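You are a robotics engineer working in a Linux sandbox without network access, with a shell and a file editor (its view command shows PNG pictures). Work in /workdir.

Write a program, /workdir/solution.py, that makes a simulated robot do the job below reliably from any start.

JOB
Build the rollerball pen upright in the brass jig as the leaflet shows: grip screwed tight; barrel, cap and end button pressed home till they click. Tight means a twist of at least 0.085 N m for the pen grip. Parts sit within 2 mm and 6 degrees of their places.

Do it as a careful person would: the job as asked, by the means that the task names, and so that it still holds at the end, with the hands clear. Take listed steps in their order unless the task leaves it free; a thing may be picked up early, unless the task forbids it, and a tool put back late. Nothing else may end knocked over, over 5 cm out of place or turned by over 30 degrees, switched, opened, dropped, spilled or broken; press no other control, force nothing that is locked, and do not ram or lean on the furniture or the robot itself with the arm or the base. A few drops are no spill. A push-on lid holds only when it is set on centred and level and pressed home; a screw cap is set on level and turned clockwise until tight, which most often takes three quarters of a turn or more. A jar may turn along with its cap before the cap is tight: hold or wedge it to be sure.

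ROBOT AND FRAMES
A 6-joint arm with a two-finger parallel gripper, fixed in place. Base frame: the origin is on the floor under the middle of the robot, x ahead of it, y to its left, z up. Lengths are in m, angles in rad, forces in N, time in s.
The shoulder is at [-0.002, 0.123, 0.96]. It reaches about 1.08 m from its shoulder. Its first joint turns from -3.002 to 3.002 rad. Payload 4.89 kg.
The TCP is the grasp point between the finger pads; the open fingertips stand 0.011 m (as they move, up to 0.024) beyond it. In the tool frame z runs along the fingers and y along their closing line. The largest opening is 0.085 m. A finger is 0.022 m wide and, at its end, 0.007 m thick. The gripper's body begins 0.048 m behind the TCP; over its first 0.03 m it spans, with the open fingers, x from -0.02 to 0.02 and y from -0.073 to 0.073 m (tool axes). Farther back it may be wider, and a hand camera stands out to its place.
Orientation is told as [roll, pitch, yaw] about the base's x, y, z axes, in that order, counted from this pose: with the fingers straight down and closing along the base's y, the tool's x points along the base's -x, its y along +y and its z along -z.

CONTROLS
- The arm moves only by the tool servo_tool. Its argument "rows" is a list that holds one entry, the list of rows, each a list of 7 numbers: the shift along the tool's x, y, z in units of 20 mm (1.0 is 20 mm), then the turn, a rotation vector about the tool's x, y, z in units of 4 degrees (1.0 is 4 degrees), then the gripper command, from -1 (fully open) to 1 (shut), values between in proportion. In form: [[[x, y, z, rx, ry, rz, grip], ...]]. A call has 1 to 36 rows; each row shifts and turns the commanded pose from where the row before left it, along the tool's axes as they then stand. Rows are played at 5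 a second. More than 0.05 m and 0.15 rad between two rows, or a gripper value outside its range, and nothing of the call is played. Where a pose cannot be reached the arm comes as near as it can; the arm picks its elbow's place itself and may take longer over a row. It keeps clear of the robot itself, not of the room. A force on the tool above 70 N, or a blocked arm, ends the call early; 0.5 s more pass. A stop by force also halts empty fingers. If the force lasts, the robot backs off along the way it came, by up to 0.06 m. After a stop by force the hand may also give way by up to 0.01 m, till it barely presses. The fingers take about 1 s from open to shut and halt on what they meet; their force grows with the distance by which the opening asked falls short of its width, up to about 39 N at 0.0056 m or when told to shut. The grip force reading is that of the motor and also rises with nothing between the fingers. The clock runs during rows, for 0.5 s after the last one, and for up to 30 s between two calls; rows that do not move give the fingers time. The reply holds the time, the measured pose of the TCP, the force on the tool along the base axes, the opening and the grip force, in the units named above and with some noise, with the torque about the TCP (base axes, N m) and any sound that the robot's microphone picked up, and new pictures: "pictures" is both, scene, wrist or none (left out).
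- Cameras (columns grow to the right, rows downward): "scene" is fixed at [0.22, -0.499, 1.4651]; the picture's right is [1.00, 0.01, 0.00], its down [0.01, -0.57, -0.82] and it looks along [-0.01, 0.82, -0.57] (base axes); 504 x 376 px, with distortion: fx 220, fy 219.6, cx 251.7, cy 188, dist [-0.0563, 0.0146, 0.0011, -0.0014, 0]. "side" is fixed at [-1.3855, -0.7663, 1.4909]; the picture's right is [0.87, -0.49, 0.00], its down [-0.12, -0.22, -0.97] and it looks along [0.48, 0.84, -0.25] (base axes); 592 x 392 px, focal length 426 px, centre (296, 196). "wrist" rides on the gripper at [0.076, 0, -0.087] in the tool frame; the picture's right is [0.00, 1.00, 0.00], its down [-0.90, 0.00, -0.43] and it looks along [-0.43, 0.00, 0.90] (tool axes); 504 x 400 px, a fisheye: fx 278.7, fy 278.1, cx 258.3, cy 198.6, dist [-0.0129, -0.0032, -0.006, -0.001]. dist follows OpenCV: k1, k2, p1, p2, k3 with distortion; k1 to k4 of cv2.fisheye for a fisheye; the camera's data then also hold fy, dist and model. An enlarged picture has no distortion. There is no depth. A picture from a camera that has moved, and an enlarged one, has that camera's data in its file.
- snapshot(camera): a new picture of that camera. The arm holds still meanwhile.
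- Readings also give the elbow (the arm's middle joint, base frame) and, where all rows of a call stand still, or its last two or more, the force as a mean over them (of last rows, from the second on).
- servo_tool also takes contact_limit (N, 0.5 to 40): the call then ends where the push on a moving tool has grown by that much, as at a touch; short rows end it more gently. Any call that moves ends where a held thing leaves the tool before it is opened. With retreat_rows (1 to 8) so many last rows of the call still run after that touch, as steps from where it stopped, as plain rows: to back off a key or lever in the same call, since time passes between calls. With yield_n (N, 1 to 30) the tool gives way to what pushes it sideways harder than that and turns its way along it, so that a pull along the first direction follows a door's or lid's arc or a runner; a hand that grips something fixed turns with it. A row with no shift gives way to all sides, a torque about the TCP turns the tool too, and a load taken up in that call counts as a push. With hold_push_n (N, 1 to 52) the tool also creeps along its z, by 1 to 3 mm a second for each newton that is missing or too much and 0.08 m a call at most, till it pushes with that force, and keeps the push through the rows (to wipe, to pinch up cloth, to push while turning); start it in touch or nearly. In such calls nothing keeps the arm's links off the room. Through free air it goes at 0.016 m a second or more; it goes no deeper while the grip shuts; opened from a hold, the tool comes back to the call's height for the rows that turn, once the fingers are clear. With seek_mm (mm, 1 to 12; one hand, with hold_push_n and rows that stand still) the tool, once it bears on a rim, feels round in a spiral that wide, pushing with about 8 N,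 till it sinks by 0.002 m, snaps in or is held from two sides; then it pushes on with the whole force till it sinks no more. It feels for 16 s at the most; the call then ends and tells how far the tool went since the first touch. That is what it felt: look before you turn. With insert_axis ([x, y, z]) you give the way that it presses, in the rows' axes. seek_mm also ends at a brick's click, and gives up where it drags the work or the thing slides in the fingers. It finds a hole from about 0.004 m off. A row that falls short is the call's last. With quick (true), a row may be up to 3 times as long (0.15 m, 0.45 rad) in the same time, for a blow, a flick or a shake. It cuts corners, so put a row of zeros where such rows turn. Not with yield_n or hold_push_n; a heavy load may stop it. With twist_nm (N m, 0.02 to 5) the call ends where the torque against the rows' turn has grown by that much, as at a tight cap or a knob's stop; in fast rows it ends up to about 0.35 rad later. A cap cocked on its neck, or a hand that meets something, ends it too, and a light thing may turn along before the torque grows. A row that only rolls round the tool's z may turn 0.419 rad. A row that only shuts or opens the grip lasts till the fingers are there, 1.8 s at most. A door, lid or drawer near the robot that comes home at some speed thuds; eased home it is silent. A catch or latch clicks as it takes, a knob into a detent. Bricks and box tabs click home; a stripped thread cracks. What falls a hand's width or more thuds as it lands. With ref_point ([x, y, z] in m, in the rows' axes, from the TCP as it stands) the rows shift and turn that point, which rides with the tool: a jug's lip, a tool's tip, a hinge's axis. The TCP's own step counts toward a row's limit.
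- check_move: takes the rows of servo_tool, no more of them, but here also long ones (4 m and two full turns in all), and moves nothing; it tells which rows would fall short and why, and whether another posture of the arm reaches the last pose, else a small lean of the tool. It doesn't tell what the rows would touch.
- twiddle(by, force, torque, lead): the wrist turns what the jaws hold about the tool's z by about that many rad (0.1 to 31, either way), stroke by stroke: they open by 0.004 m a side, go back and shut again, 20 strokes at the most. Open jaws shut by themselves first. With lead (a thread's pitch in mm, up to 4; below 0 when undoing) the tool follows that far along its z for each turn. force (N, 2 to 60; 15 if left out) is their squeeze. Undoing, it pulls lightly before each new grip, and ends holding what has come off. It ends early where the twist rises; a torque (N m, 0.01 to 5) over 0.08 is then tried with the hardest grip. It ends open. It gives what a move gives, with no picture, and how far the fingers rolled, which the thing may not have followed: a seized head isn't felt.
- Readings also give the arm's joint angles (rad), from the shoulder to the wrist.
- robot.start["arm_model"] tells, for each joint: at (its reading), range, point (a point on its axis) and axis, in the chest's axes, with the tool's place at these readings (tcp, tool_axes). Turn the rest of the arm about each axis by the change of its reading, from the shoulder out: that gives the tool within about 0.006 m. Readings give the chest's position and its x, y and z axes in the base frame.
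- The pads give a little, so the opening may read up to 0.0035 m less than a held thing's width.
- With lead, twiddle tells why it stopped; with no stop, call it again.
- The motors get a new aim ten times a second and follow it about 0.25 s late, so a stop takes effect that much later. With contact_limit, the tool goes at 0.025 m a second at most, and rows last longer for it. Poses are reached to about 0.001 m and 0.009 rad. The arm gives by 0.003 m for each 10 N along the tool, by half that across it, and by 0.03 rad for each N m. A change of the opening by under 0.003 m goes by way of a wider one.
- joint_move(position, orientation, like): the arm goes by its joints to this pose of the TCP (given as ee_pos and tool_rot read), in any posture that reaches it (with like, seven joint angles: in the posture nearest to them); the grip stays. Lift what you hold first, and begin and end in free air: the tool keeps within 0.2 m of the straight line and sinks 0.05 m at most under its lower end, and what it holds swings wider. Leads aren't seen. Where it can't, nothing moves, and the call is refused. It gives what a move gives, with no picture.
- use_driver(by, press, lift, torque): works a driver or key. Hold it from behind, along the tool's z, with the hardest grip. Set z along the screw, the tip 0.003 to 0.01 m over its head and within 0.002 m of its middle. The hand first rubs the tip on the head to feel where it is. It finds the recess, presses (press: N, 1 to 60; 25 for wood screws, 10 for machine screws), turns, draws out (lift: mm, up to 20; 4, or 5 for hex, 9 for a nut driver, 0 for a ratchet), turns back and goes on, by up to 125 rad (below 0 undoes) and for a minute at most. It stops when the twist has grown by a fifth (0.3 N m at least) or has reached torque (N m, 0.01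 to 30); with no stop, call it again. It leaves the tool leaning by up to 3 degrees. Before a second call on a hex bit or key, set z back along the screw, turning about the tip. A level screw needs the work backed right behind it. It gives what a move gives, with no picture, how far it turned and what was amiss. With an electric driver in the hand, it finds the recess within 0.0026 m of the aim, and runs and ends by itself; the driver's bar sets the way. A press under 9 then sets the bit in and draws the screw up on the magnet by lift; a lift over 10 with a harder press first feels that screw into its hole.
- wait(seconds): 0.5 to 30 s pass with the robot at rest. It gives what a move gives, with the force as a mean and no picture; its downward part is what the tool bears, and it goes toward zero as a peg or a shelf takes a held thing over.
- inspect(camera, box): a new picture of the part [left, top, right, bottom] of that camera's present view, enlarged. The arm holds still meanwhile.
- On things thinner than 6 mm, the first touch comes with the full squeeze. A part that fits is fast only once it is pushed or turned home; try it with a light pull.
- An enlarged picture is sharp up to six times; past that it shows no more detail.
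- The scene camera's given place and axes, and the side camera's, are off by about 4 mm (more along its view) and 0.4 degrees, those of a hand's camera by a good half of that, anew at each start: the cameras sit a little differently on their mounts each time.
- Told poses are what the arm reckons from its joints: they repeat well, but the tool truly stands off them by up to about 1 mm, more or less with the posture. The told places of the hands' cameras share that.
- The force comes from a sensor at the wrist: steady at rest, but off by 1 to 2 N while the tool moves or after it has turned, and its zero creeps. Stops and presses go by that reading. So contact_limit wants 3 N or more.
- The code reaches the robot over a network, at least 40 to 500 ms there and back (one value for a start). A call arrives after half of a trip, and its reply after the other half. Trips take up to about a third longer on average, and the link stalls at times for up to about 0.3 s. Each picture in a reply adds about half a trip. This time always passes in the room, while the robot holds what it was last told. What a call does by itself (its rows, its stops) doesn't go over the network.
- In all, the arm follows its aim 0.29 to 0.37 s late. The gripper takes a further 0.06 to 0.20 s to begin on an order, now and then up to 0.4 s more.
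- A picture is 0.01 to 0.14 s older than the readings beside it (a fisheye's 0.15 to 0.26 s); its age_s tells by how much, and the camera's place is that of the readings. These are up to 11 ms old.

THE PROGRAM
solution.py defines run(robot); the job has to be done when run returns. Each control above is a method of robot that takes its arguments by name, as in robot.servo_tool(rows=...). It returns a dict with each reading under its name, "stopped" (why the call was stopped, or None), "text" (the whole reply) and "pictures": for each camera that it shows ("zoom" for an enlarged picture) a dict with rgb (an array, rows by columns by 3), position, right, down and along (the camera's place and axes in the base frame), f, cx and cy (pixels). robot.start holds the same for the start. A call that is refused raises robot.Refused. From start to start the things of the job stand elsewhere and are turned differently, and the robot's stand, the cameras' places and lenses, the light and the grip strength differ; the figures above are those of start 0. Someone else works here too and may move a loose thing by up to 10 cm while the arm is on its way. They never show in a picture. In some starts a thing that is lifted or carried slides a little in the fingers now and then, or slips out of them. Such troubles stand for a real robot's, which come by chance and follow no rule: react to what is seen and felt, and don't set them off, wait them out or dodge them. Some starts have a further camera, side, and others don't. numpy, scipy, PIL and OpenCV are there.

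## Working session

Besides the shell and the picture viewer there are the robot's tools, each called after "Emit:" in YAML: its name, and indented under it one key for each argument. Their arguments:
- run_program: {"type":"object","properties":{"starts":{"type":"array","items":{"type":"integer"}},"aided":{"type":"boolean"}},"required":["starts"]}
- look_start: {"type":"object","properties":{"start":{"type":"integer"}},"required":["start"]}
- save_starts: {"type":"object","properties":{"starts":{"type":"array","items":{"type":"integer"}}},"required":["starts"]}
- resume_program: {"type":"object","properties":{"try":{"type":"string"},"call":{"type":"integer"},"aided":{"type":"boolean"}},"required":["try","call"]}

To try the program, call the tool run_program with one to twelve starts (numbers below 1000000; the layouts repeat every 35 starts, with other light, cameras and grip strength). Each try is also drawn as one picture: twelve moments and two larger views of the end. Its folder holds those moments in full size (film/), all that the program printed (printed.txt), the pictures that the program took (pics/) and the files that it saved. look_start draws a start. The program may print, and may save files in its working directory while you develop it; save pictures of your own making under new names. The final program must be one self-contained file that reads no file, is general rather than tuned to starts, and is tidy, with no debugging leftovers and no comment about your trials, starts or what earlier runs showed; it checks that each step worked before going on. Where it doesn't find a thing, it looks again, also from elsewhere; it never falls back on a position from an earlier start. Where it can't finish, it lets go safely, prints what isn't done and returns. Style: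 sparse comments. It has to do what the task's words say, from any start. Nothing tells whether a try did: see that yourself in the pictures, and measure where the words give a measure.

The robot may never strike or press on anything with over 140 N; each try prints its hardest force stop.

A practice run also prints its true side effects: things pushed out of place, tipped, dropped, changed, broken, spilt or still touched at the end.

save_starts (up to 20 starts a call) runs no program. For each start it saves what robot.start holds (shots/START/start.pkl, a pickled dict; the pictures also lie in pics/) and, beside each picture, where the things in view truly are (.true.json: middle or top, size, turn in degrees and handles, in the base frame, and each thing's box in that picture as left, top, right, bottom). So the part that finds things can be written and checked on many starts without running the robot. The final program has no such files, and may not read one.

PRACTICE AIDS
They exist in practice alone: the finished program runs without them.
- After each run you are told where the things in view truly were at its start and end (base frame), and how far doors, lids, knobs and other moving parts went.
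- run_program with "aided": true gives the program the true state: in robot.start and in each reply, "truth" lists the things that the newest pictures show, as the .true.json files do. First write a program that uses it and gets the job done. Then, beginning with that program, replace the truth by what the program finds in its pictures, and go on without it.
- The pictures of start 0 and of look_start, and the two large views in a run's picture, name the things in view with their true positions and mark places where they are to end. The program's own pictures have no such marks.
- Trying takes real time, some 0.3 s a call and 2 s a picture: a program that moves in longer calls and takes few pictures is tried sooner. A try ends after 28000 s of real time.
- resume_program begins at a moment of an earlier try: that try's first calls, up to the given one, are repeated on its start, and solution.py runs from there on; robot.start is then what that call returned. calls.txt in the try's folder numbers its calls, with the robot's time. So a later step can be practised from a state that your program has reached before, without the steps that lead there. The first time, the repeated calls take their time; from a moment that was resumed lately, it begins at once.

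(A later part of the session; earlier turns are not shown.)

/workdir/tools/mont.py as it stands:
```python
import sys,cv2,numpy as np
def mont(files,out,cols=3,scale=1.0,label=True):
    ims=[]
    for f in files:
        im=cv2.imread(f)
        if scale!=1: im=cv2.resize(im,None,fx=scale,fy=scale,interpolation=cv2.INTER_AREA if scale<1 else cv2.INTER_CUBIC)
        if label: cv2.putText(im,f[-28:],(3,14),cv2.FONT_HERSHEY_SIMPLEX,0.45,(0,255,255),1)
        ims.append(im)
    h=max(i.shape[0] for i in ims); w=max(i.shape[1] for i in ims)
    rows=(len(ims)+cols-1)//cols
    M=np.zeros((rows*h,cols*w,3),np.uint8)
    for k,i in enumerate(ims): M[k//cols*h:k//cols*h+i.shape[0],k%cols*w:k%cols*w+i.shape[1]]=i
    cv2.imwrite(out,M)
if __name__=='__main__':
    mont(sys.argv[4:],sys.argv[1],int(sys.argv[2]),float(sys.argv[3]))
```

```bash
cd /workdir; cat > dev/base.py <<'E'
import numpy as np, pickle, time
from scipy.spatial.transform import Rotation as Rot
R0=np.diag([-1.,1,-1]); UP=np.array([0,0,1.])
def rv(v): return Rot.from_rotvec(v).as_matrix()
def Rz(a): return rv([0,0,a])
def wrap(a): return (a+np.pi)%(2*np.pi)-np.pi
def unit(v): v=np.asarray(v,float); return v/np.linalg.norm(v)
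def down(yaw,tilt=0.0):
    return Rz(yaw)@rv([0,-tilt,0])@R0
def ik(p,R):
    z=R[:,2]; W=p-0.242*z-[0.06,0,0.96]; r=np.hypot(W[0],W[1])
    if r<0.15: return None
    q0=np.arctan2(W[1],W[0])-np.arcsin(0.134/r)
    u=np.array([np.cos(q0),np.sin(q0),0]); v=np.array([-u[1],u[0],0])
    e=unit(np.cross(z,v)); w=W-0.1*e; a,b=w@u,w[2]
    c=(a*a+b*b-0.425**2-0.392**2)/(2*0.425*0.392)
    if abs(c)>1: return None
    q3=np.arccos(c); q1=np.arctan2(a,b)-np.arctan2(0.392*np.sin(q3),0.425+0.392*c)
    q4=q1+q3-np.arctan2(-e[2],e@u); q5=np.arccos(z@v)
    q6=np.arctan2(-R[:,0]@np.cross(z,e),-R[:,0]@e)
    return np.array([q0,q1,q3,q4,q5,q6])
def split(p,R):
    z=R[:,2]; ax=np.cross(-UP,z); s=np.linalg.norm(ax)
    sw=ax/max(s,1e-9)*np.arctan2(s,-z[2]); x=rv(sw).T@R[:,0]
    q=ik(p,R); yaw=np.arctan2(-x[1],-x[0])
    ref=q[0]-q[5] if q is not None else np.arctan2(p[1],p[0])
    return np.r_[p,sw,ref+wrap(yaw-ref)]
def join(s): return s[:3],rv(s[3:6])@Rz(s[6])@R0
def project(pic,P):
    d=np.atleast_2d(P)-pic['position']
    x,y,z=d@pic['right'],d@pic['down'],d@pic['along']
    if pic.get('model')=='fisheye':
        r=np.hypot(x,y); t=np.arctan2(r,z); k=pic['dist']
        s=t*(1+k[0]*t**2+k[1]*t**4+k[2]*t**6+k[3]*t**8)/np.maximum(r,1e-12)
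        u,v=x*s,y*s
    else:
        u,v=x/z,y/z
        if pic.get('model')=='radial':
            k1,k2,p1,p2,k3=pic['dist']; q=u*u+v*v; g=1+k1*q+k2*q*q+k3*q**3
            u,v=u*g+2*p1*u*v+p2*(q+2*u*u), v*g+p1*(q+2*v*v)+2*p2*u*v
    return np.c_[pic['f']*u+pic['cx'],pic.get('fy',pic['f'])*v+pic['cy']]
class Arm:
    def __init__(s,robot):
        s.r=robot; s.last=robot.start; s.g=-1.0; s.log=[]; s.truth={}
        s.note(robot.start)
        s.wrist=robot.start['pictures'].get('wrist') or robot.snapshot(camera='wrist')['pictures']['wrist']
        p,R=s.pose(); w=s.wrist
        s.cp=R.T@(w['position']-p); s.cR=R.T@np.c_[w['right'],w['down'],w['along']]
    def note(s,r):
        for t in r.get('truth') or []: s.truth[t['name']]=t
    def pose(s):
        return np.array(s.last['ee_pos']),Rot.from_euler('xyz',s.last['tool_rot']).as_matrix()@R0
    def rows(s,goals,step=0.04,turn=0.13):
        p,R=s.pose(); out=[]
        for g in goals:
            a,b=split(p,R),split(np.asarray(g[0],float),g[1]); d=b-a
            n=max(1,int(np.ceil(max(np.linalg.norm(d[:3])/step,np.hypot(np.linalg.norm(d[3:6]),d[6])/turn))))
            for k in range(1,n+1):
                q,Q=join(a+d*k/n)
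                out.append([*(R.T@(q-p)/0.02),*(Rot.from_matrix(R.T@Q).as_rotvec()/np.radians(4)),s.g]); p,R=q,Q
        return out
    def play(s,rows,**kw):
        for i in range(0,len(rows),36):
            s.last=s.r.servo_tool(rows=[[[float(x) for x in r] for r in rows[i:i+36]]],**kw)
            s.note(s.last)
            if s.last['stopped']: break
        return s.last
    def path(s,goals,step=0.04,turn=0.13,hold=1,**kw):
        r=s.play(s.rows(goals,step,turn)+[[0]*6+[s.g]]*hold,**kw)
        q,Q=s.pose(); p,R=goals[-1]
        print('err',np.round((q-p)*1e3,1),np.round(np.degrees(Rot.from_matrix(Q@R.T).as_rotvec()),2),r['stopped'],r['contact_force'],'t',r['t'])
        return r
    def move(s,p,R,**kw): return s.path([(np.asarray(p,float),R)],**kw)
    def grip(s,w,hold=0):
        s.g=float(np.clip(1-2*w/0.085,-1,1)); return s.play([[0]*6+[s.g]]*(1+hold))
    def keep(s,r,cam,tag):
        z=r['pictures'][cam]; p,R=s.pose(); s.note(r)
        s.log.append(dict(tag=tag,pic=z,p=p,R=R,truth=r.get('truth'),q=s.last['joint angles'],w=s.last['grip_width'],rp=r.get('ee_pos'),rr=r.get('tool_rot')))
        return z
    def snap(s,tag='',cam='wrist'): return s.keep(s.r.snapshot(camera=cam),cam,tag)
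    def box(s,b,tag='',cam='wrist'): return s.keep(s.r.inspect(camera=cam,box=[float(x) for x in b]),'zoom',tag)
    def zoom(s,P,half,tag=''):
        p,R=s.pose(); w=dict(s.wrist); C=R@s.cR
        w.update(position=p+R@s.cp,right=C[:,0],down=C[:,1],along=C[:,2])
        u,v=project(w,P)[0]; h=max(42,half/np.linalg.norm(P-w['position'])*w['f'])
        return s.box([max(0,u-h),max(0,v-h),min(504,u+h),min(400,v+h)],tag)
    def save(s): pickle.dump(dict(log=s.log,truth=s.truth,wrist=s.wrist,cp=s.cp,cR=s.cR),open('log.pkl','wb'))
E
cat > tmp/t.py <<'E'
exec(open('dev/base.py').read())
for s in (0,1,3,7,28):
    d=pickle.load(open(f'shots/{s}/start.pkl','rb'))
    R=Rot.from_euler('xyz',d['tool_rot']).as_matrix()@R0
    print(np.round(ik(np.array(d['ee_pos']),R),3),d['joint angles'])
for s in range(35):
    d=pickle.load(open(f'shots/{s}/start.pkl','rb'))
    R=Rot.from_euler('xyz',d['tool_rot']).as_matrix()@R0; w=d['pictures']['wrist']
    print(s,np.round(R.T@(w['position']-d['ee_pos'])*1e3,1),np.round(R.T@w['along'],4),np.round(R.T@w['right'],4),w['f'],w['fy'],w['cx'],w['cy'],w['rgb'].shape)
E
python3 tmp/t.py
cat > dev/e2.py <<'E'
def run(robot):
    A=Arm(robot); p,R=A.pose()
    az=np.arctan2(p[1],p[0]-0.06); c=np.array([0.06+0.43*np.cos(az),0.43*np.sin(az),1.42])
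    A.path([(p+[0,0,0.06],R),(c,down(az-0.9))]); A.snap('pan')
    print(A.last['text'], ik(*A.pose()))
    for d in (0.3,1.5):
        A.move(c,down(az+d)); A.snap('pan')
    P=np.array([t['centre'] for n,t in A.truth.items() if n.startswith(('pen','ink','end','pock'))]).mean(0)
    az=np.arctan2(P[1],P[0]-0.06); r=np.hypot(P[1],P[0]-0.06)
    for d in (-0.15,0.15):
        c=np.array([0.06+min(r-0.08,0.62)*np.cos(az+d),min(r-0.08,0.62)*np.sin(az+d),1.30])
        A.move(c,down(az+1.57)); A.snap('mid'); print(A.last['text'], ik(*A.pose()))
        A.box([30,0,270,240],'left'); A.box([240,0,480,240],'right')
    A.box([140,200,380,380],'fingers')
    A.grip(0.0); A.box([200,240,320,360],'shut')
    A.save()
E
cat dev/base.py dev/e2.py > solution.py
```

```text
[ 0.465 -0.014  1.367  1.353  1.571  0.465] [0.466, -0.014, 0.0, 1.367, 1.353, 1.571, 0.466]
[ 0.685 -0.135  1.41   1.276  1.572  0.683] [0.684, -0.134, 0.0, 1.41, 1.276, 1.571, 0.684]
[-0.414 -0.009  1.415  1.406  1.571 -0.416] [-0.414, -0.009, 0.0, 1.415, 1.405, 1.571, -0.415]
[-0.861 -0.247  1.536  1.289  1.574 -0.861] [-0.862, -0.248, 0.0, 1.536, 1.288, 1.573, -0.86]
[-1.159 -0.176  1.567  1.391  1.571 -1.161] [-1.161, -0.176, 0.0, 1.567, 1.391, 1.571, -1.161]
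0 [ 75.3   0.8 -87.1] [-4.312e-01  7.000e-04  9.022e-01] [ 1.2e-03  1.0e+00 -3.0e-04] 278.7 278.1 258.3 198.6 (400, 504, 3)
1 [ 75.4  -0.8 -86.9] [-4.308e-01 -7.000e-04  9.025e-01] [-1.5e-03  1.0e+00  1.0e-04] 278.7 278.1 258.3 198.6 (400, 504, 3)
2 [ 75.2   0.6 -87. ] [-0.43    0.0026  0.9028] [ 0.0014  1.     -0.0021] 278.7 278.1 258.3 198.6 (400, 504, 3)
3 [ 76.6   0.8 -86.9] [-0.4308  0.0011  0.9025] [ 6.e-04  1.e+00 -1.e-03] 278.7 278.1 258.3 198.6 (400, 504, 3)
4 [ 77.1  -0.2 -86.9] [-4.309e-01 -6.000e-04  9.025e-01] [0.001  1.     0.0011] 278.7 278.1 258.3 198.6 (400, 504, 3)
5 [ 76.4   0.4 -87.1] [-4.292e-01  6.000e-04  9.033e-01] [ 0.0015  1.     -0.    ] 278.7 278.1 258.3 198.6 (400, 504, 3)
6 [ 76.1  -0.9 -87. ] [-4.307e-01 -9.000e-04  9.024e-01] [0.    1.    0.001] 278.7 278.1 258.3 198.6 (400, 504, 3)
7 [ 75.4  -0.1 -87.1] [-4.298e-01 -1.000e-04  9.028e-01] [-0.  1. -0.] 278.7 278.1 258.3 198.6 (400, 504, 3)
8 [ 75.5   0.2 -86.9] [-4.299e-01  9.000e-04  9.029e-01] [ 6.e-04  1.e+00 -6.e-04] 278.7 278.1 258.3 198.6 (400, 504, 3)
9 [ 75.8   1.1 -86.9] [-4.297e-01  9.000e-04  9.029e-01] [ 9.e-04  1.e+00 -6.e-04] 278.7 278.1 258.3 198.6 (400, 504, 3)
10 [ 76.4   0.5 -86.7] [-0.4311  0.      0.9024] [-5.e-04  1.e+00 -2.e-04] 278.7 278.1 258.3 198.6 (400, 504, 3)
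11 [ 75.4  -1.1 -86.9] [-4.304e-01 -8.000e-04  9.026e-01] [-2.e-04  1.e+00  9.e-04] 278.7 278.1 258.3 198.6 (400, 504, 3)
12 [ 76.6   0.2 -87.1] [-4.292e-01 -7.000e-04  9.033e-01] [1.e-04 1.e+00 7.e-04] 278.7 278.1 258.3 198.6 (400, 504, 3)
13 [ 76.6   0.7 -86.8] [-0.4297 -0.0014  0.9029] [-4.0e-04  1.0e+00  1.3e-03] 278.7 278.1 258.3 198.6 (400, 504, 3)
14 [ 74.9   0.7 -86.9] [-4.305e-01 -2.000e-04  9.025e-01] [1.1e-03 1.0e+00 7.0e-04] 278.7 278.1 258.3 198.6 (400, 504, 3)
15 [ 75.1   0.6 -86.7] [-0.4293 -0.0011  0.9031] [-2.0e-04  1.0e+00  1.2e-03] 278.7 278.1 258.3 198.6 (400, 504, 3)
16 [ 75.1   0.9 -86.9] [-4.309e-01 -2.000e-04  9.024e-01] [-5.e-04  1.e+00 -1.e-04] 278.7 278.1 258.3 198.6 (400, 504, 3)
17 [ 75.4   0.9 -86.8] [-0.4286  0.0028  0.9035] [ 6.0e-04  1.0e+00 -2.9e-03] 278.7 278.1 258.3 198.6 (400, 504, 3)
18 [ 75.5  -0.5 -86.9] [-4.307e-01 -1.000e-04  9.025e-01] [-1.5e-03  1.0e+00 -7.0e-04] 278.7 278.1 258.3 198.6 (400, 504, 3)
19 [ 76.   -0.7 -87. ] [-0.4308  0.      0.9024] [1.1e-03 1.0e+00 4.0e-04] 278.7 278.1 258.3 198.6 (400, 504, 3)
20 [ 76.5  -0.8 -87.2] [-0.4298 -0.0011  0.9029] [3.0e-04 1.0e+00 1.4e-03] 278.7 278.1 258.3 198.6 (400, 504, 3)
21 [ 76.2  -0.8 -87.2] [-0.4305  0.0017  0.9026] [ 9.0e-04  1.0e+00 -1.4e-03] 278.7 278.1 258.3 198.6 (400, 504, 3)
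22 [ 75.8   0.5 -86.8] [-4.276e-01  6.000e-04  9.040e-01] [1.4e-03 1.0e+00 1.0e-04] 278.7 278.1 258.3 198.6 (400, 504, 3)
23 [ 75.2   1.1 -87. ] [-0.4304 -0.0013  0.9026] [-1.7e-03  1.0e+00  5.0e-04] 278.7 278.1 258.3 198.6 (400, 504, 3)
24 [ 76.1  -0.9 -87.4] [-0.4275 -0.0016  0.904 ] [-0.0011  1.      0.0012] 278.7 278.1 258.3 198.6 (400, 504, 3)
25 [ 76.2  -0.3 -87. ] [-4.292e-01 -3.000e-04  9.033e-01] [9.e-04 1.e+00 8.e-04] 278.7 278.1 258.3 198.6 (400, 504, 3)
26 [ 76.    0.8 -87.3] [-0.4304 -0.0023  0.9027] [-0.0019  1.      0.0016] 278.7 278.1 258.3 198.6 (400, 504, 3)
27 [ 76.2  -0.9 -87.1] [-4.294e-01 -3.000e-04  9.031e-01] [-3.e-04  1.e+00  2.e-04] 278.7 278.1 258.3 198.6 (400, 504, 3)
28 [ 76.1  -0.6 -86.9] [-0.4325 -0.0013  0.9016] [-1.2e-03  1.0e+00  8.0e-04] 278.7 278.1 258.3 198.6 (400, 504, 3)
29 [ 75.2   1.1 -86.9] [-0.431  -0.0016  0.9024] [-7.0e-04  1.0e+00  1.5e-03] 278.7 278.1 258.3 198.6 (400, 504, 3)
30 [ 75.1  -0.2 -87. ] [-4.300e-01 -6.000e-04  9.028e-01] [-6.e-04  1.e+00  3.e-04] 278.7 278.1 258.3 198.6 (400, 504, 3)
31 [ 76.3  -0.2 -86.8] [-4.301e-01 -1.000e-04  9.028e-01] [-9.e-04  1.e+00 -4.e-04] 278.7 278.1 258.3 198.6 (400, 504, 3)
32 [ 74.7   0.4 -86.8] [-4.263e-01 -8.000e-04  9.046e-01] [2.e-04 1.e+00 9.e-04] 278.7 278.1 258.3 198.6 (400, 504, 3)
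33 [ 75.8   0.7 -87. ] [-4.303e-01  5.000e-04  9.027e-01] [-0.0011  1.     -0.0011] 278.7 278.1 258.3 198.6 (400, 504, 3)
34 [ 74.6  -0.6 -86.6] [-0.4308 -0.0012  0.9025] [-2.0e-04  1.0e+00  1.2e-03] 278.7 278.1 258.3 198.6 (400, 504, 3)
```

Emit:
run_program:
  starts: [0,5,7,28]
  aided: true

```text
start 0: the program ran to its end; ended at 17 s after 17 calls; force stops 0; side effects: none; picture: runs/006_start0/film.png
truly, at the start (base frame, m): ink refill middle [0.136, 0.838, 0.967], turned -68.0 degrees; pocket clip middle [0.272, 0.606, 0.926], turned 84.0 degrees; pen barrel middle [0.092, 0.949, 0.955], turned -68.0 degrees; pen grip middle [0.256, 0.827, 0.927], turned -74.0 degrees; pen cap middle [0.126, 0.695, 0.928], turned 4.0 degrees; end button middle [0.335, 0.588, 0.907], turned 104.0 degrees
truly, at the end (base frame, m): ink refill middle [0.136, 0.838, 0.967], turned -68.0 degrees; trim ring middle [0.114, 0.893, 0.94], turned -68.0 degrees; pocket clip middle [0.272, 0.606, 0.926], turned 84.0 degrees; pen barrel middle [0.092, 0.949, 0.955], turned -68.0 degrees; pen grip middle [0.256, 0.827, 0.927], turned -74.0 degrees; pen cap middle [0.126, 0.695, 0.928], turned 4.0 degrees; end button middle [0.335, 0.588, 0.907], turned 104.0 degrees; peg board middle [0.244, 0.608, 0.934], turned -89.0 degrees
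err [-0.3  0.1  0.2] [ 0.11 -0.02 -0.02] None [0.9, 0.6, -0.1] t 2.1
t: 2.1
ee_pos: [0.3774, 0.2899, 1.4202]
tool_rot: [0.002, 0.0, -0.161]
contact_force: [0.9, 0.6, -0.1]
torque: [-0.13, 0.13, -0.01]
grip_width: 0.0851
grip_force: 0.1
joint angles: [0.422, 0.077, 0.0, 0.705, 0.782, 1.569, 0.583]
elbow: [0.0869, 0.02, 1.3841]
joints allow a turn about the tool's z of: [2.443, -3.491]
chest position: [0.0, -0.0001, 0.96]
chest axes: [[1.0, 0.0, 0.0], [0.0, 1.0, 0.0], [0.0, 0.0, 1.0]] [0.42214937 0.07530441 0.70608843 0.78249415 1.56912686 0.58315029]
err [-0.2  0.2  0.3] [ 0.09  0.15 -0.02] None [-3.0, -2.9, -1.3] t 5.2
err [-0.1  0.2 -0.1] [0.   0.   0.21] None [-4.9, -5.2, -2.6] t 8.3
err [ 1.  -0.3 -1.1] [-0.17  0.03 -0.16] None [-5.9, -5.8, -3.2] t 11.3
t: 11.3
ee_pos: [0.2666, 0.5846, 1.2989]
tool_rot: [0.003, 0.0, 2.95]
contact_force: [-5.9, -5.8, -3.2]
torque: [0.76, -0.74, -0.01]
grip_width: 0.0851
grip_force: 0.0
joint angles: [1.014, 0.393, 0.0, 0.677, 1.066, 1.571, -1.936]
elbow: [0.14, 0.142, 1.3531]
joints allow a turn about the tool's z of: [4.887, -1.047]
chest position: [0.0, -0.0001, 0.96]
chest axes: [[1.0, 0.0001, 0.0], [-0.0001, 1.0, 0.0], [0.0, 0.0, 1.0]] [ 1.01368449  0.39200338  0.67739006  1.06659162  1.57186863 -1.93631401]
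err [-0.2  0.2 -0.5] [-0.11  0.02 -0.16] None [-5.7, -5.0, -3.3] t 13.8
t: 13.8
ee_pos: [0.0834, 0.6198, 1.2995]
tool_rot: [0.002, 0.0, 2.95]
contact_force: [-5.7, -5.0, -3.3]
torque: [0.66, -0.71, -0.03]
grip_width: 0.0851
grip_force: 0.0
joint angles: [1.316, 0.393, 0.0, 0.674, 1.065, 1.571, -1.634]
elbow: [0.0939, 0.1589, 1.3531]
joints allow a turn about the tool's z of: [4.538, -1.396]
chest position: [0.0, -0.0001, 0.96]
chest axes: [[1.0, 0.0001, 0.0], [-0.0001, 1.0, 0.0], [0.0, 0.0, 1.0]] [ 1.3153493   0.39283953  0.67464478  1.06548839  1.57092395 -1.63465057]

start 5: the program ran to its end; ended at 17 s after 17 calls; force stops 0; side effects: none; picture: runs/006_start5/film.png
truly, at the start (base frame, m): ink refill middle [0.661, 0.268, 0.967], turned -159.0 degrees; trim ring middle [0.718, 0.29, 0.94], turned -159.0 degrees; pocket clip middle [0.508, 0.108, 0.925], turned 67.0 degrees; pen barrel middle [0.774, 0.311, 0.955], turned -159.0 degrees; pen grip middle [0.716, 0.145, 0.915], turned 174.0 degrees; pen cap middle [0.51, 0.239, 0.928], turned -135.0 degrees; end button middle [0.556, 0.17, 0.907], turned 8.0 degrees; leaflet middle [0.751, 0.002, 1.033], turned -135.0 degrees; peg board middle [0.536, 0.077, 0.934], turned -152.0 degrees
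truly, at the end (base frame, m): ink refill middle [0.661, 0.268, 0.967], turned -159.0 degrees; trim ring middle [0.718, 0.29, 0.94], turned -159.0 degrees; pocket clip middle [0.508, 0.108, 0.925], turned 67.0 degrees; pen barrel middle [0.774, 0.311, 0.955], turned -159.0 degrees; pen grip middle [0.716, 0.145, 0.915], turned 174.0 degrees; pen cap middle [0.51, 0.239, 0.928], turned -135.0 degrees; end button middle [0.556, 0.17, 0.907], turned 8.0 degrees; peg board middle [0.536, 0.077, 0.934], turned -152.0 degrees; pen parts block middle [0.718, 0.29, 0.922], turned -159.0 degrees
err [-0.  -0.2  0.3] [ 0.14 -0.07  0.09] None [0.4, -2.2, 4.3] t 3.3
t: 3.3
ee_pos: [0.4635, -0.1487, 1.4203]
tool_rot: [0.002, 0.002, -1.251]
contact_force: [0.4, -2.2, 4.3]
torque: [0.29, 0.06, -0.04]
grip_width: 0.0853
grip_force: 0.1
joint angles: [-0.67, 0.077, 0.0, 0.703, 0.78, 1.569, 0.581]
elbow: [0.0899, -0.015, 1.3839]
joints allow a turn about the tool's z of: [2.443, -3.491]
chest position: [-0.0002, -0.0, 0.9602]
chest axes: [[1.0, 0.0, 0.0], [0.0, 1.0, 0.0], [0.0, 0.0, 1.0]] [-0.67160694  0.07724578  0.70294964  0.77961687  1.5680277   0.57939426]
err [ 0.2 -0.5 -0.2] [-0.11  0.01  0.04] None [0.1, -0.1, 0.3] t 6.4
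err [ 0.1  0.1 -0.2] [ 0.05  0.1  -0.14] None [-0.2, 1.8, -3.5] t 9.4
err [-0.3  0.5 -0.6] [-0.26  0.21 -0.02] None [-0.6, 2.9, -5.7] t 12.2
t: 12.2
ee_pos: [0.5668, 0.105, 1.2994]
tool_rot: [0.005, 0.003, 1.923]
contact_force: [-0.6, 2.9, -5.7]
torque: [-0.34, -0.09, 0.07]
grip_width: 0.0853
grip_force: 0.0
joint angles: [-0.056, 0.099, 0.0, 1.054, 1.152, 1.576, -1.979]
elbow: [0.103, 0.005, 1.383]
joints allow a turn about the tool's z of: [4.887, -1.047]
chest position: [-0.0002, -0.0, 0.9602]
chest axes: [[1.0, 0.0001, 0.0], [-0.0001, 1.0, 0.0], [0.0, 0.0, 1.0]] [-0.05530532  0.10061248  1.05285527  1.15006612  1.57553225 -1.97828977]
err [ 0.1 -0.2 -0.1] [ 0.21 -0.23 -0.08] None [-0.4, 2.6, -6.0] t 14.4
t: 14.4
ee_pos: [0.5136, 0.2495, 1.2999]
tool_rot: [-0.005, -0.002, 1.922]
contact_force: [-0.4, 2.6, -6.0]
torque: [-0.3, -0.09, 0.05]
grip_width: 0.0853
grip_force: 0.0
joint angles: [0.241, 0.094, 0.0, 1.059, 1.161, 1.569, -1.681]
elbow: [0.0969, 0.0161, 1.3829]
joints allow a turn about the tool's z of: [4.712, -1.222]
chest position: [-0.0002, -0.0, 0.9602]
chest axes: [[1.0, 0.0001, 0.0], [-0.0001, 1.0, 0.0], [0.0, 0.0, 1.0]] [ 0.23982282  0.09455915  1.06048437  1.15979025  1.56825299 -1.68216615]

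start 7: the program ran to its end; ended at 18 s after 17 calls; force stops 0; side effects: none; picture: runs/006_start7/film.png
truly, at the start (base frame, m): ink refill middle [0.586, -0.048, 0.967], turned -113.0 degrees; pen barrel middle [0.633, 0.063, 0.955], turned -113.0 degrees; pen grip middle [0.822, -0.072, 0.915], turned -13.0 degrees; pen cap middle [0.638, -0.179, 0.928], turned -56.0 degrees; end button middle [0.711, -0.144, 0.919], turned -155.0 degrees; pen parts block middle [0.61, 0.008, 0.922], turned -113.0 degrees
truly, at the end (base frame, m): ink refill middle [0.586, -0.048, 0.967], turned -113.0 degrees; trim ring middle [0.61, 0.008, 0.94], turned -113.0 degrees; pocket clip middle [0.643, -0.379, 0.925], turned 24.0 degrees; pen barrel middle [0.633, 0.063, 0.955], turned -113.0 degrees; pen grip middle [0.822, -0.072, 0.915], turned -13.0 degrees; pen cap middle [0.638, -0.179, 0.928], turned -56.0 degrees; end button middle [0.711, -0.144, 0.919], turned -155.0 degrees; pen parts block middle [0.61, 0.008, 0.922], turned -113.0 degrees
err [-0.4  0.3  0. ] [ 0.19 -0.09  0.1 ] None [-1.0, -1.6, -4.9] t 3.6
t: 3.6
ee_pos: [0.4333, -0.2125, 1.42]
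tool_rot: [0.002, 0.003, -1.416]
contact_force: [-1.0, -1.6, -4.9]
torque: [0.25, -0.16, -0.04]
grip_width: 0.0852
grip_force: 0.1
joint angles: [-0.838, 0.077, 0.0, 0.703, 0.778, 1.567, 0.578]
elbow: [0.0871, -0.02, 1.3841]
joints allow a turn about the tool's z of: [2.443, -3.491]
chest position: [0.0, 0.0, 0.9601]
chest axes: [[1.0, 0.0, 0.0], [0.0, 1.0, 0.0], [0.0, 0.0, 1.0]] [-0.8367201   0.07579248  0.70536028  0.77973703  1.56748035  0.57928055]
err [-0.1  0.6  0. ] [-0.14  0.15 -0.02] None [-0.3, -0.8, -0.7] t 6.8
err [ 0.4 -0.1  0.1] [-0.25  0.03  0.04] None [1.0, 0.2, 2.9] t 10.1
err [-0.3  0.1  0.3] [ 0.14 -0.2  -0.06] None [1.0, -0.1, 3.7] t 12.4
t: 12.4
ee_pos: [0.5644, -0.1705, 1.3003]
tool_rot: [-0.003, -0.003, 1.393]
contact_force: [1.0, -0.1, 3.7]
torque: [0.01, 0.15, 0.02]
grip_width: 0.0852
grip_force: 0.0
joint angles: [-0.583, 0.134, 0.0, 1.012, 1.15, 1.567, -1.974]
elbow: [0.1121, -0.0261, 1.3811]
joints allow a turn about the tool's z of: [4.887, -1.047]
chest position: [0.0, 0.0, 0.9601]
chest axes: [[1.0, 0.0, 0.0], [0.0, 1.0, 0.0], [0.0, 0.0, 1.0]] [-0.58222576  0.13515141  1.01236374  1.14909266  1.56685787 -1.97521815]
err [0.1 0.2 0.1] [ 0.27  0.18 -0.17] None [1.2, -0.6, 4.0] t 14.8
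t: 14.8
ee_pos: [0.5927, -0.0136, 1.3001]
tool_rot: [0.004, -0.004, 1.391]
contact_force: [1.2, -0.6, 4.0]
torque: [0.07, 0.17, 0.01]
grip_width: 0.0852
grip_force: 0.0
joint angles: [-0.281, 0.14, 0.0, 1.005, 1.141, 1.567, -1.672]
elbow: [0.119, -0.0101, 1.3808]
joints allow a turn about the tool's z of: [4.712, -1.396]
chest position: [0.0, 0.0, 0.9601]
chest axes: [[1.0, 0.0001, 0.0], [-0.0001, 1.0, 0.0], [0.0, 0.0, 1.0]] [-0.28139738  0.14046307  1.00507955  1.14115752  1.56722269 -1.67241322]

start 28: the program ran to its end; ended at 23 s after 17 calls; force stops 0; side effects: none; picture: runs/006_start28/film.png
truly, at the start (base frame, m): ink refill middle [0.876, -0.267, 0.967], turned -146.0 degrees; pocket clip middle [0.581, -0.174, 0.925], turned 56.0 degrees; pen barrel middle [0.976, -0.201, 0.955], turned -146.0 degrees; pen grip middle [0.754, -0.215, 0.927], turned -110.0 degrees; pen cap middle [0.773, -0.138, 0.928], turned -94.0 degrees; end button middle [0.605, -0.118, 0.925], turned -56.0 degrees; peg board middle [0.608, -0.153, 0.934], turned -162.0 degrees; leaflet middle [0.698, -0.452, 1.033], turned -179.0 degrees
truly, at the end (base frame, m): ink refill middle [0.876, -0.267, 0.967], turned -146.0 degrees; trim ring middle [0.926, -0.234, 0.94], turned -146.0 degrees; pocket clip middle [0.581, -0.174, 0.925], turned 56.0 degrees; pen barrel middle [0.976, -0.201, 0.955], turned -146.0 degrees; pen grip middle [0.754, -0.215, 0.927], turned -110.0 degrees; pen cap middle [0.773, -0.138, 0.928], turned -94.0 degrees; end button middle [0.605, -0.118, 0.925], turned -56.0 degrees; peg board middle [0.608, -0.153, 0.934], turned -162.0 degrees
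err [-0.1  0.2  0.6] [ 0.21 -0.15 -0.04] None [-0.7, -0.5, -1.1] t 4.2
t: 4.2
ee_pos: [0.3455, -0.3212, 1.4206]
tool_rot: [0.002, 0.004, -1.745]
contact_force: [-0.7, -0.5, -1.1]
torque: [0.08, -0.15, -0.03]
grip_width: 0.0853
grip_force: 0.0
joint angles: [-1.164, 0.079, 0.0, 0.7, 0.777, 1.567, 0.581]
elbow: [0.0798, -0.0279, 1.3841]
joints allow a turn about the tool's z of: [2.443, -3.491]
chest position: [-0.0002, 0.0001, 0.96]
chest axes: [[1.0, 0.0, 0.0], [0.0, 1.0, 0.0], [0.0, 0.0, 1.0]] [-1.16356811  0.07849405  0.69986319  0.77611298  1.56692809  0.58143155]
err [-0.1  0.1 -0.6] [-0.14  0.22  0.07] None [0.0, -0.4, -0.1] t 7.8
err [-0.2  0.4  0.2] [-0.14 -0.1  -0.27] None [0.2, 0.5, 0.0] t 11.5
err [-0.3  1.1  0.4] [0.14 0.08 0.27] None [0.4, 0.7, 0.3] t 14.7
t: 14.7
ee_pos: [0.6286, -0.2453, 1.3004]
tool_rot: [0.002, -0.002, 1.316]
contact_force: [0.4, 0.7, 0.3]
torque: [-0.13, 0.08, 0.03]
grip_width: 0.0853
grip_force: 0.1
joint angles: [-0.627, 0.391, 0.0, 0.675, 1.065, 1.569, -1.941]
elbow: [0.195, -0.0889, 1.3528]
joints allow a turn about the tool's z of: [4.887, -1.047]
chest position: [-0.0002, 0.0001, 0.96]
chest axes: [[1.0, 0.0001, 0.0001], [-0.0001, 1.0, 0.0], [-0.0001, 0.0, 1.0]] [-0.62585762  0.3915052   0.67381673  1.06273283  1.56965765 -1.9418611 ]
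err [ 0.6 -0.2  0. ] [-0.08  0.14  0.16] None [0.5, 0.7, 0.1] t 18.4
t: 18.4
ee_pos: [0.6769, -0.0675, 1.3]
tool_rot: [0.002, 0.002, 1.314]
contact_force: [0.5, 0.7, 0.1]
torque: [-0.12, 0.08, 0.04]
grip_width: 0.0853
grip_force: 0.1
joint angles: [-0.326, 0.394, 0.0, 0.67, 1.065, 1.573, -1.641]
elbow: [0.2169, -0.0461, 1.3521]
joints allow a turn about the tool's z of: [4.538, -1.396]
chest position: [-0.0002, 0.0001, 0.96]
chest axes: [[1.0, 0.0001, 0.0], [-0.0001, 1.0, 0.0], [0.0, 0.0, 1.0]] [-0.32577318  0.39512261  0.66986095  1.06312616  1.57292941 -1.6397692 ]
```

```bash
cd /workdir; ls runs; python3 tools/mont.py tmp/m.png 4 0.75 $(for d in $(ls -d runs/* | tail -4); do ls $d/pics/*wrist.png | tail -5 | head -4; done); d=$(ls -d runs/* | tail -3|head -1); python3 tools/mont.py tmp/m2.png 3 1 $d/pics/*zoom.png
```

```text
002_start1
004_start3
005_start3
006_start0
006_start28
006_start5
006_start7
```

View /workdir/tmp/m.png

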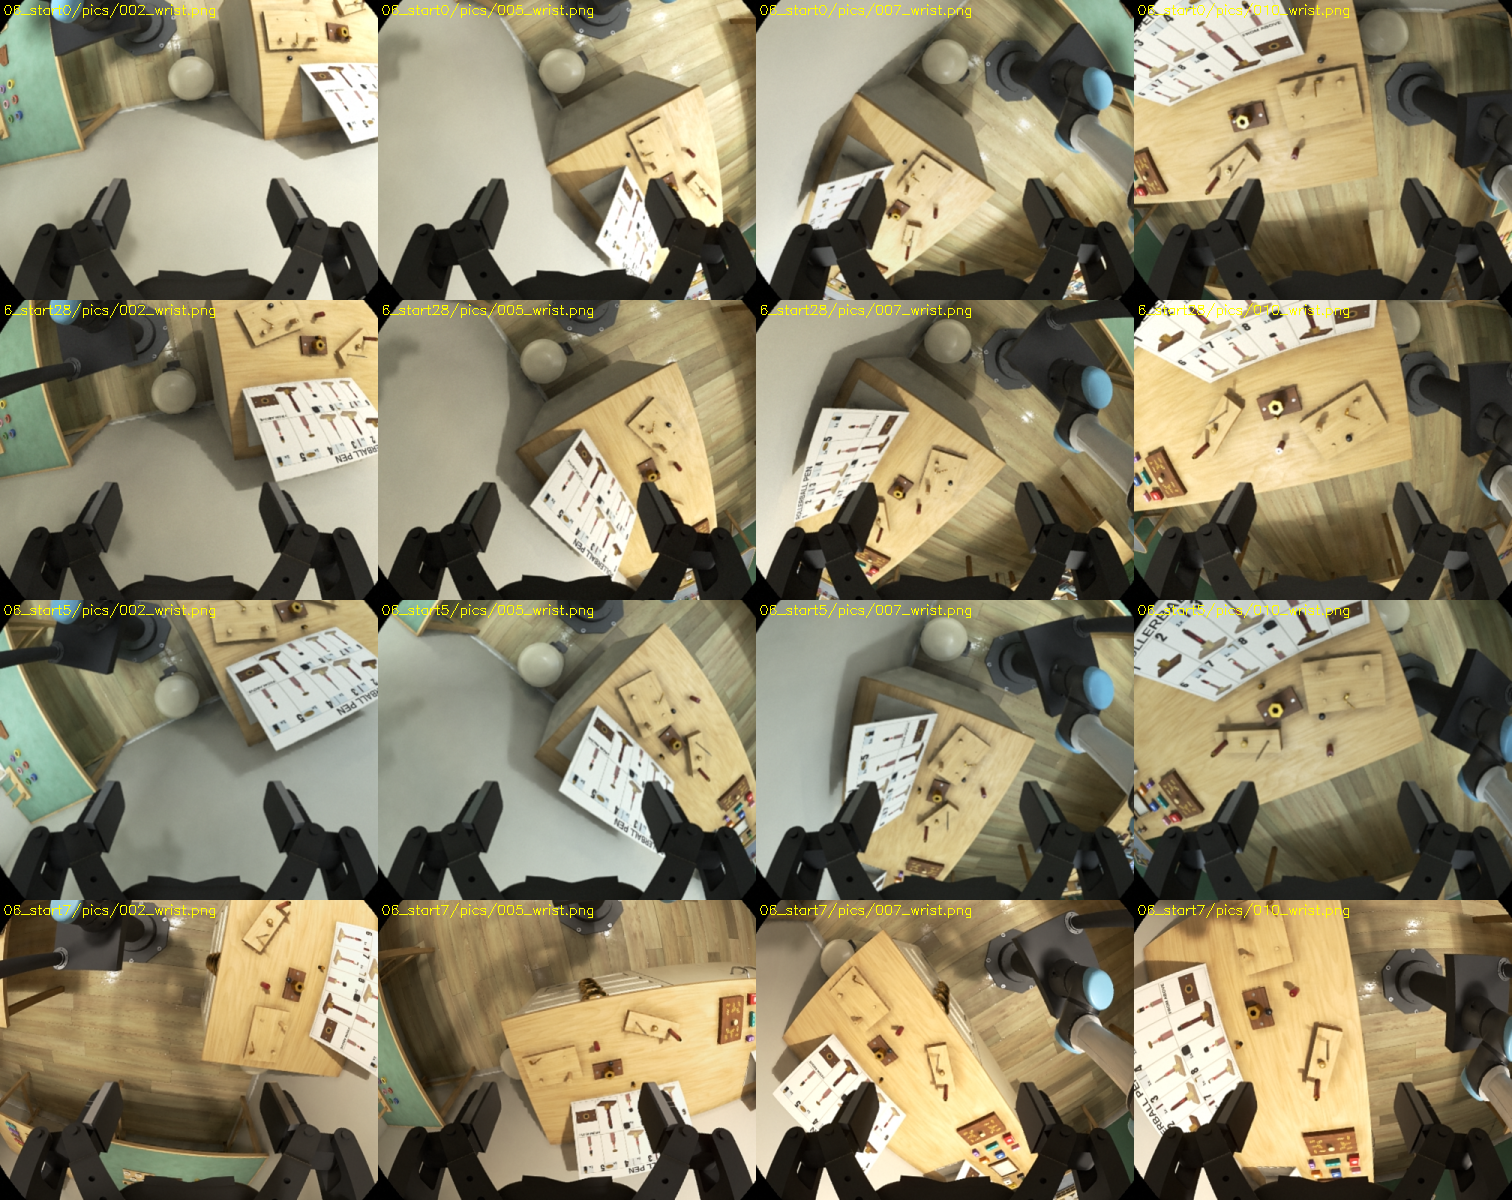

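View /workdir/tmp/m2.png

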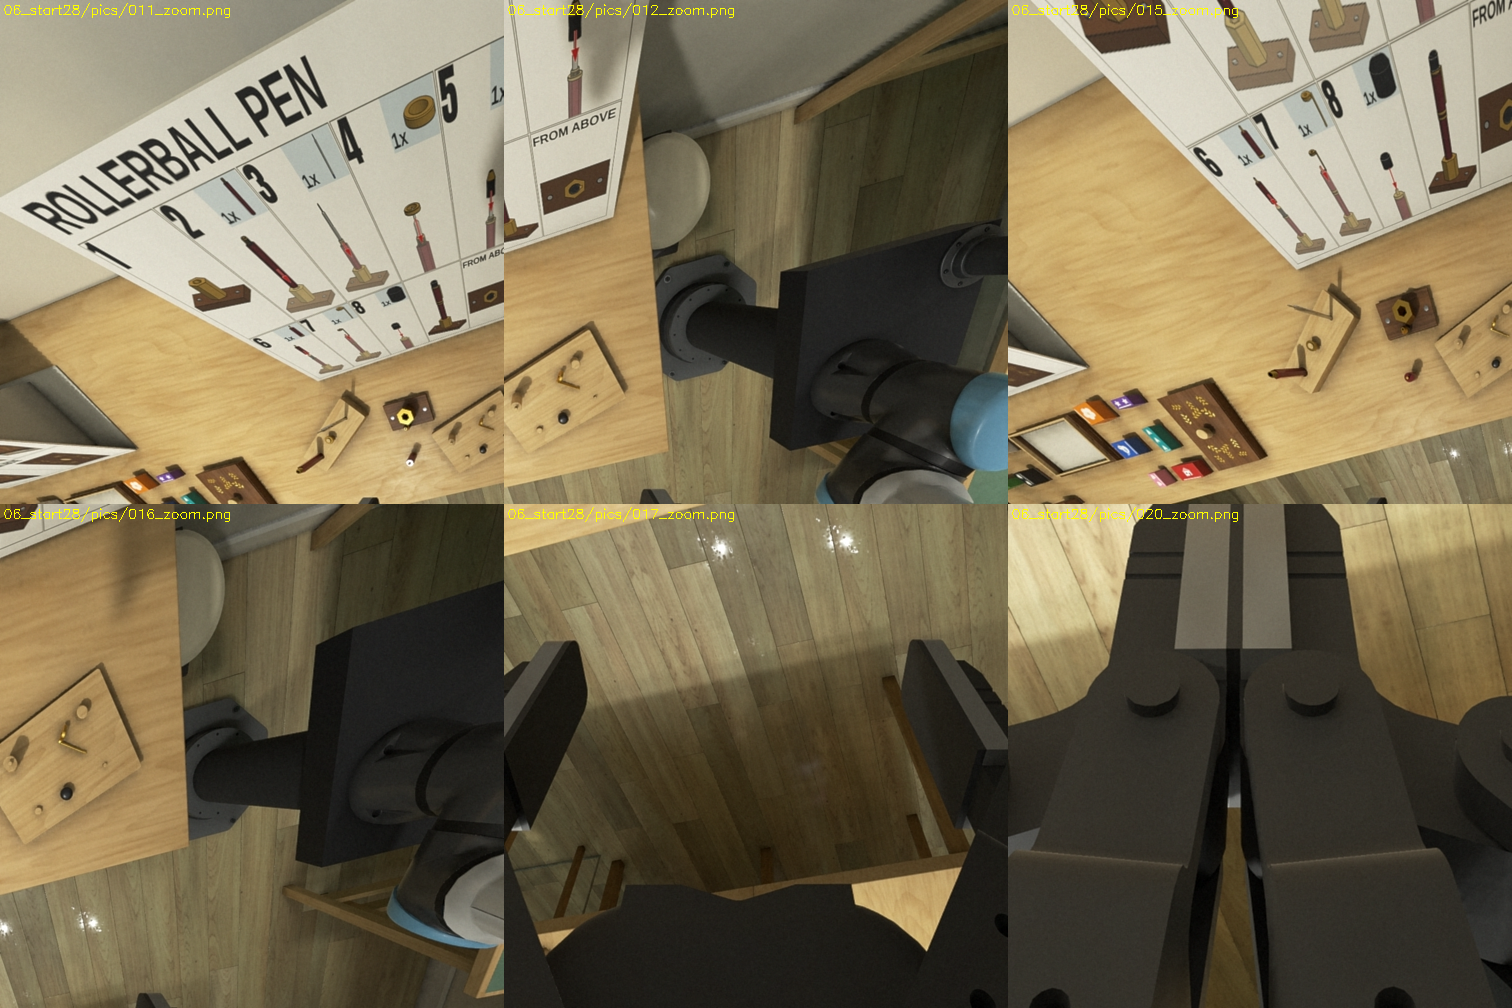

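```bash
cd /workdir
sed -i "s/^        print('err'/        say('err'/" dev/base.py
cat >> dev/base.py <<'E'
def say(*a): print(*a,file=open('say.txt','a'))
def view(A,P,yaw,tilt,dist,off=0.2):
    """pose that puts P at dist from the camera, off rad above its axis"""
    R=down(yaw,tilt); a=np.arcsin(0.43)-off
    return np.asarray(P)-R@(np.array([0.076,0,-0.087])+dist*np.array([-np.sin(a),0,np.cos(a)])),R
def sidezoom(A,P,half,tag,cam='scene'):
    w=A.r.start['pictures'][cam]; u,v=project(w,P)[0]; h=max(32,half/np.linalg.norm(P-w['position'])*w['f'])
    H,W=w['rgb'].shape[:2]
    return A.box([max(0,u-h),max(0,v-h),min(W,u+h),min(H,v+h)],tag,cam)
E
cat > dev/e3.py <<'E'
def run(robot):
    A=Arm(robot); p,R=A.pose(); T={n:np.array(t['centre']) for n,t in A.truth.items()}
    A.move(p+[0,0,0.06],R)
    sc=robot.start['pictures']['scene']; c=np.array([0.46,0.27,1.2]); yaw=np.arctan2(*(c-sc['position'])[1::-1])
    for d in (0,1.57):
        A.move(c,down(yaw+d)); sidezoom(A,c+[0,0,0.1],0.2,'hand')
        for w in (0.085,0.03,0.012):
            A.grip(w); sidezoom(A,c+[0,0,0.03],0.075,'hand')
            if d==0: A.box([150,150,370,370],'fing')
        A.grip(0.085)
    def ring(P,yaws,tilt,dist,half,tag):
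        for y in yaws:
            p,R=view(A,P,y,tilt,dist); assert ik(p,R) is not None,(tag,y)
            q,Q=A.pose(); A.path([(np.r_[q[:2],1.10],Q),(np.r_[p[:2],1.10],R),(p,R)],hold=2); A.zoom(P,half,tag)
    J=np.array([0.615,0.283,0.93])
    ring(J,(-1.6,-0.8,0.0),0.0,0.18,0.05,'jig')
    ring(J,(-0.8,),0.6,0.2,0.05,'jig')
    ring(T['pen cap'],(-1.4,-0.3),0.4,0.22,0.035,'cap')
    ring(T['end button'],(-0.9,0.2),0.4,0.16,0.02,'button')
    ring(T['pen grip'],(-1.0,0.0),0.6,0.16,0.02,'grip')
    ring(T['trim ring'],(-0.9,0.0),0.6,0.19,0.02,'ring')
    ring(T['ink refill']+[0,0,0.05],(-0.9,0.0),0.6,0.14,0.02,'refill')
    ring(T['pen barrel']+[0,0,0.04],(-0.5,0.2),0.7,0.14,0.02,'barrel')
    ring(T['trim ring'],(-0.9,0.0),0.4,0.25,0.11,'block')
    ring(np.array([0.425,0.275,0.93]),(-0.9,0.5),0.4,0.25,0.11,'board')
    A.save()
E
cat dev/base.py dev/e3.py > solution.py
```

```text
(no output)
```

Emit:
run_program:
  starts: [3]
  aided: true

```text
start 3: the program ran to its end; ended at 117 s after 62 calls; force stops 0; side effects: none; picture: runs/007_start3/film.png
truly, at the start (base frame, m): ink refill middle [0.671, 0.425, 0.967], turned -160.0 degrees; trim ring middle [0.728, 0.445, 0.94], turned -160.0 degrees; pocket clip middle [0.456, 0.271, 0.925], turned 64.0 degrees; pen barrel middle [0.784, 0.466, 0.955], turned -160.0 degrees; pen grip middle [0.38, 0.201, 0.933], turned 109.0 degrees; pen cap middle [0.618, 0.255, 0.94], turned -39.0 degrees; end button middle [0.486, 0.046, 0.907], turned 137.0 degrees; leaflet middle [0.8, 0.196, 1.033], turned -143.0 degrees
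truly, at the end (base frame, m): ink refill middle [0.671, 0.425, 0.967], turned -160.0 degrees; trim ring middle [0.728, 0.445, 0.94], turned -160.0 degrees; pocket clip middle [0.456, 0.271, 0.925], turned 64.0 degrees; pen barrel middle [0.784, 0.466, 0.955], turned -160.0 degrees; pen grip middle [0.38, 0.201, 0.933], turned 109.0 degrees; pen cap middle [0.618, 0.255, 0.94], turned -39.0 degrees; end button middle [0.486, 0.046, 0.907], turned 137.0 degrees; peg board middle [0.425, 0.275, 0.934], turned -138.0 degrees; top drawer middle [0.619, 0.301, 0.779], slid to 0.0 (shut 0.0, open 0.475); leaflet middle [0.8, 0.196, 1.033], turned -143.0 degrees; pen parts block middle [0.728, 0.445, 0.922], turned -160.0 degrees
truly, parts that move: top drawer slides from 0 (shut) to 475 (open) mm: 0 at the start, 0 to 0 on the way, 0 at the end; second drawer slides from 0 (shut) to 475 (open) mm: 0 at the start, 0 to 0 on the way, 0 at the end
```

```bash
cd /workdir; d=$(ls -d runs/* | tail -1); python3 tools/mont.py tmp/m.png 4 0.75 $(ls $d/pics/*zoom.png | head -11);  python3 tools/mont.py tmp/m2.png 4 0.9 $(ls $d/pics/*zoom.png | tail -20 | head -12);  python3 tools/mont.py tmp/m3.png 4 0.9 $(ls $d/pics/*zoom.png | tail -8); tail -22 $d/say.txt
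```

```text
err [ 0.2  0.4 -0.8] [-0.12 -0.12 -0.24] None [-0.6, -0.5, 1.4] t 4.7
err [0.3 0.1 0.5] [0.32 0.01 0.05] None [1.1, -0.1, -0.8] t 18.7
err [-0.6  0.2 -0.4] [-0.16  0.29  0.34] None [-0.9, 0.0, 3.0] t 33.9
err [ 0.4 -0.2 -0.2] [-0.08 -0.08 -0.29] None [-0.3, 0.2, 1.5] t 38.4
err [ 0.2  0.1 -0. ] [ 0.23 -0.11  0.11] None [0.1, -0.5, 0.8] t 42.8
err [-0.1 -0.1 -0.1] [-0.12  0.21  0.3 ] None [1.1, -2.7, 1.9] t 47.2
err [-0.1  0.   0.3] [-0.09 -0.5   0.03] None [0.9, -2.0, 2.8] t 50.9
err [ 0.2 -0.2  0.6] [-0.08  0.27 -0.18] None [1.3, -1.9, 1.1] t 55.2
err [-0.2  0.6 -0.7] [ 0.29  0.1  -0.01] None [0.4, -1.8, 2.3] t 59.2
err [-0.1  0.5 -0.3] [-0.21 -0.04  0.14] None [0.1, -1.5, 0.5] t 64.3
err [-0.4 -0.2  0.4] [ 0.07 -0.01 -0.08] None [1.8, -2.4, 2.2] t 69.6
err [ 0.2 -0.5  0.1] [-0.    0.17  0.11] None [0.0, -2.6, 0.9] t 74.4
err [ 0.8 -0.5  0.3] [-0.09 -0.07 -0.06] None [1.4, -2.6, 1.9] t 79.5
err [0.  0.2 0.2] [ 0.24  0.06 -0.24] None [0.3, -3.0, 0.8] t 84.0
err [ 0.  -0.3  0.2] [-0.21  0.08  0.33] None [1.0, -2.3, 2.3] t 88.0
err [-0.6  0.5  0.2] [-0.09 -0.11 -0.06] None [0.6, -2.0, 0.5] t 91.9
err [-0.2 -0.1  0.5] [0.13 0.06 0.13] None [1.4, -3.3, 1.1] t 95.3
err [-0.  -0.3 -0.1] [-0.17 -0.04  0.02] None [-0.1, -2.7, 0.7] t 99.4
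err [ 0.3  0.3 -0.8] [ 0.2  -0.25 -0.1 ] None [0.6, -1.5, 2.3] t 103.9
err [-0.3  0.3  0.7] [-0.11  0.11  0.07] None [0.7, -1.5, 0.8] t 107.7
err [-0.1  0.1 -0.7] [ 0.11  0.23 -0.1 ] None [0.5, -2.2, 2.1] t 111.6
err [-0.2  0.5 -0.2] [ 0.05 -0.43  0.05] None [-0.1, -1.4, 0.2] t 116.2
```

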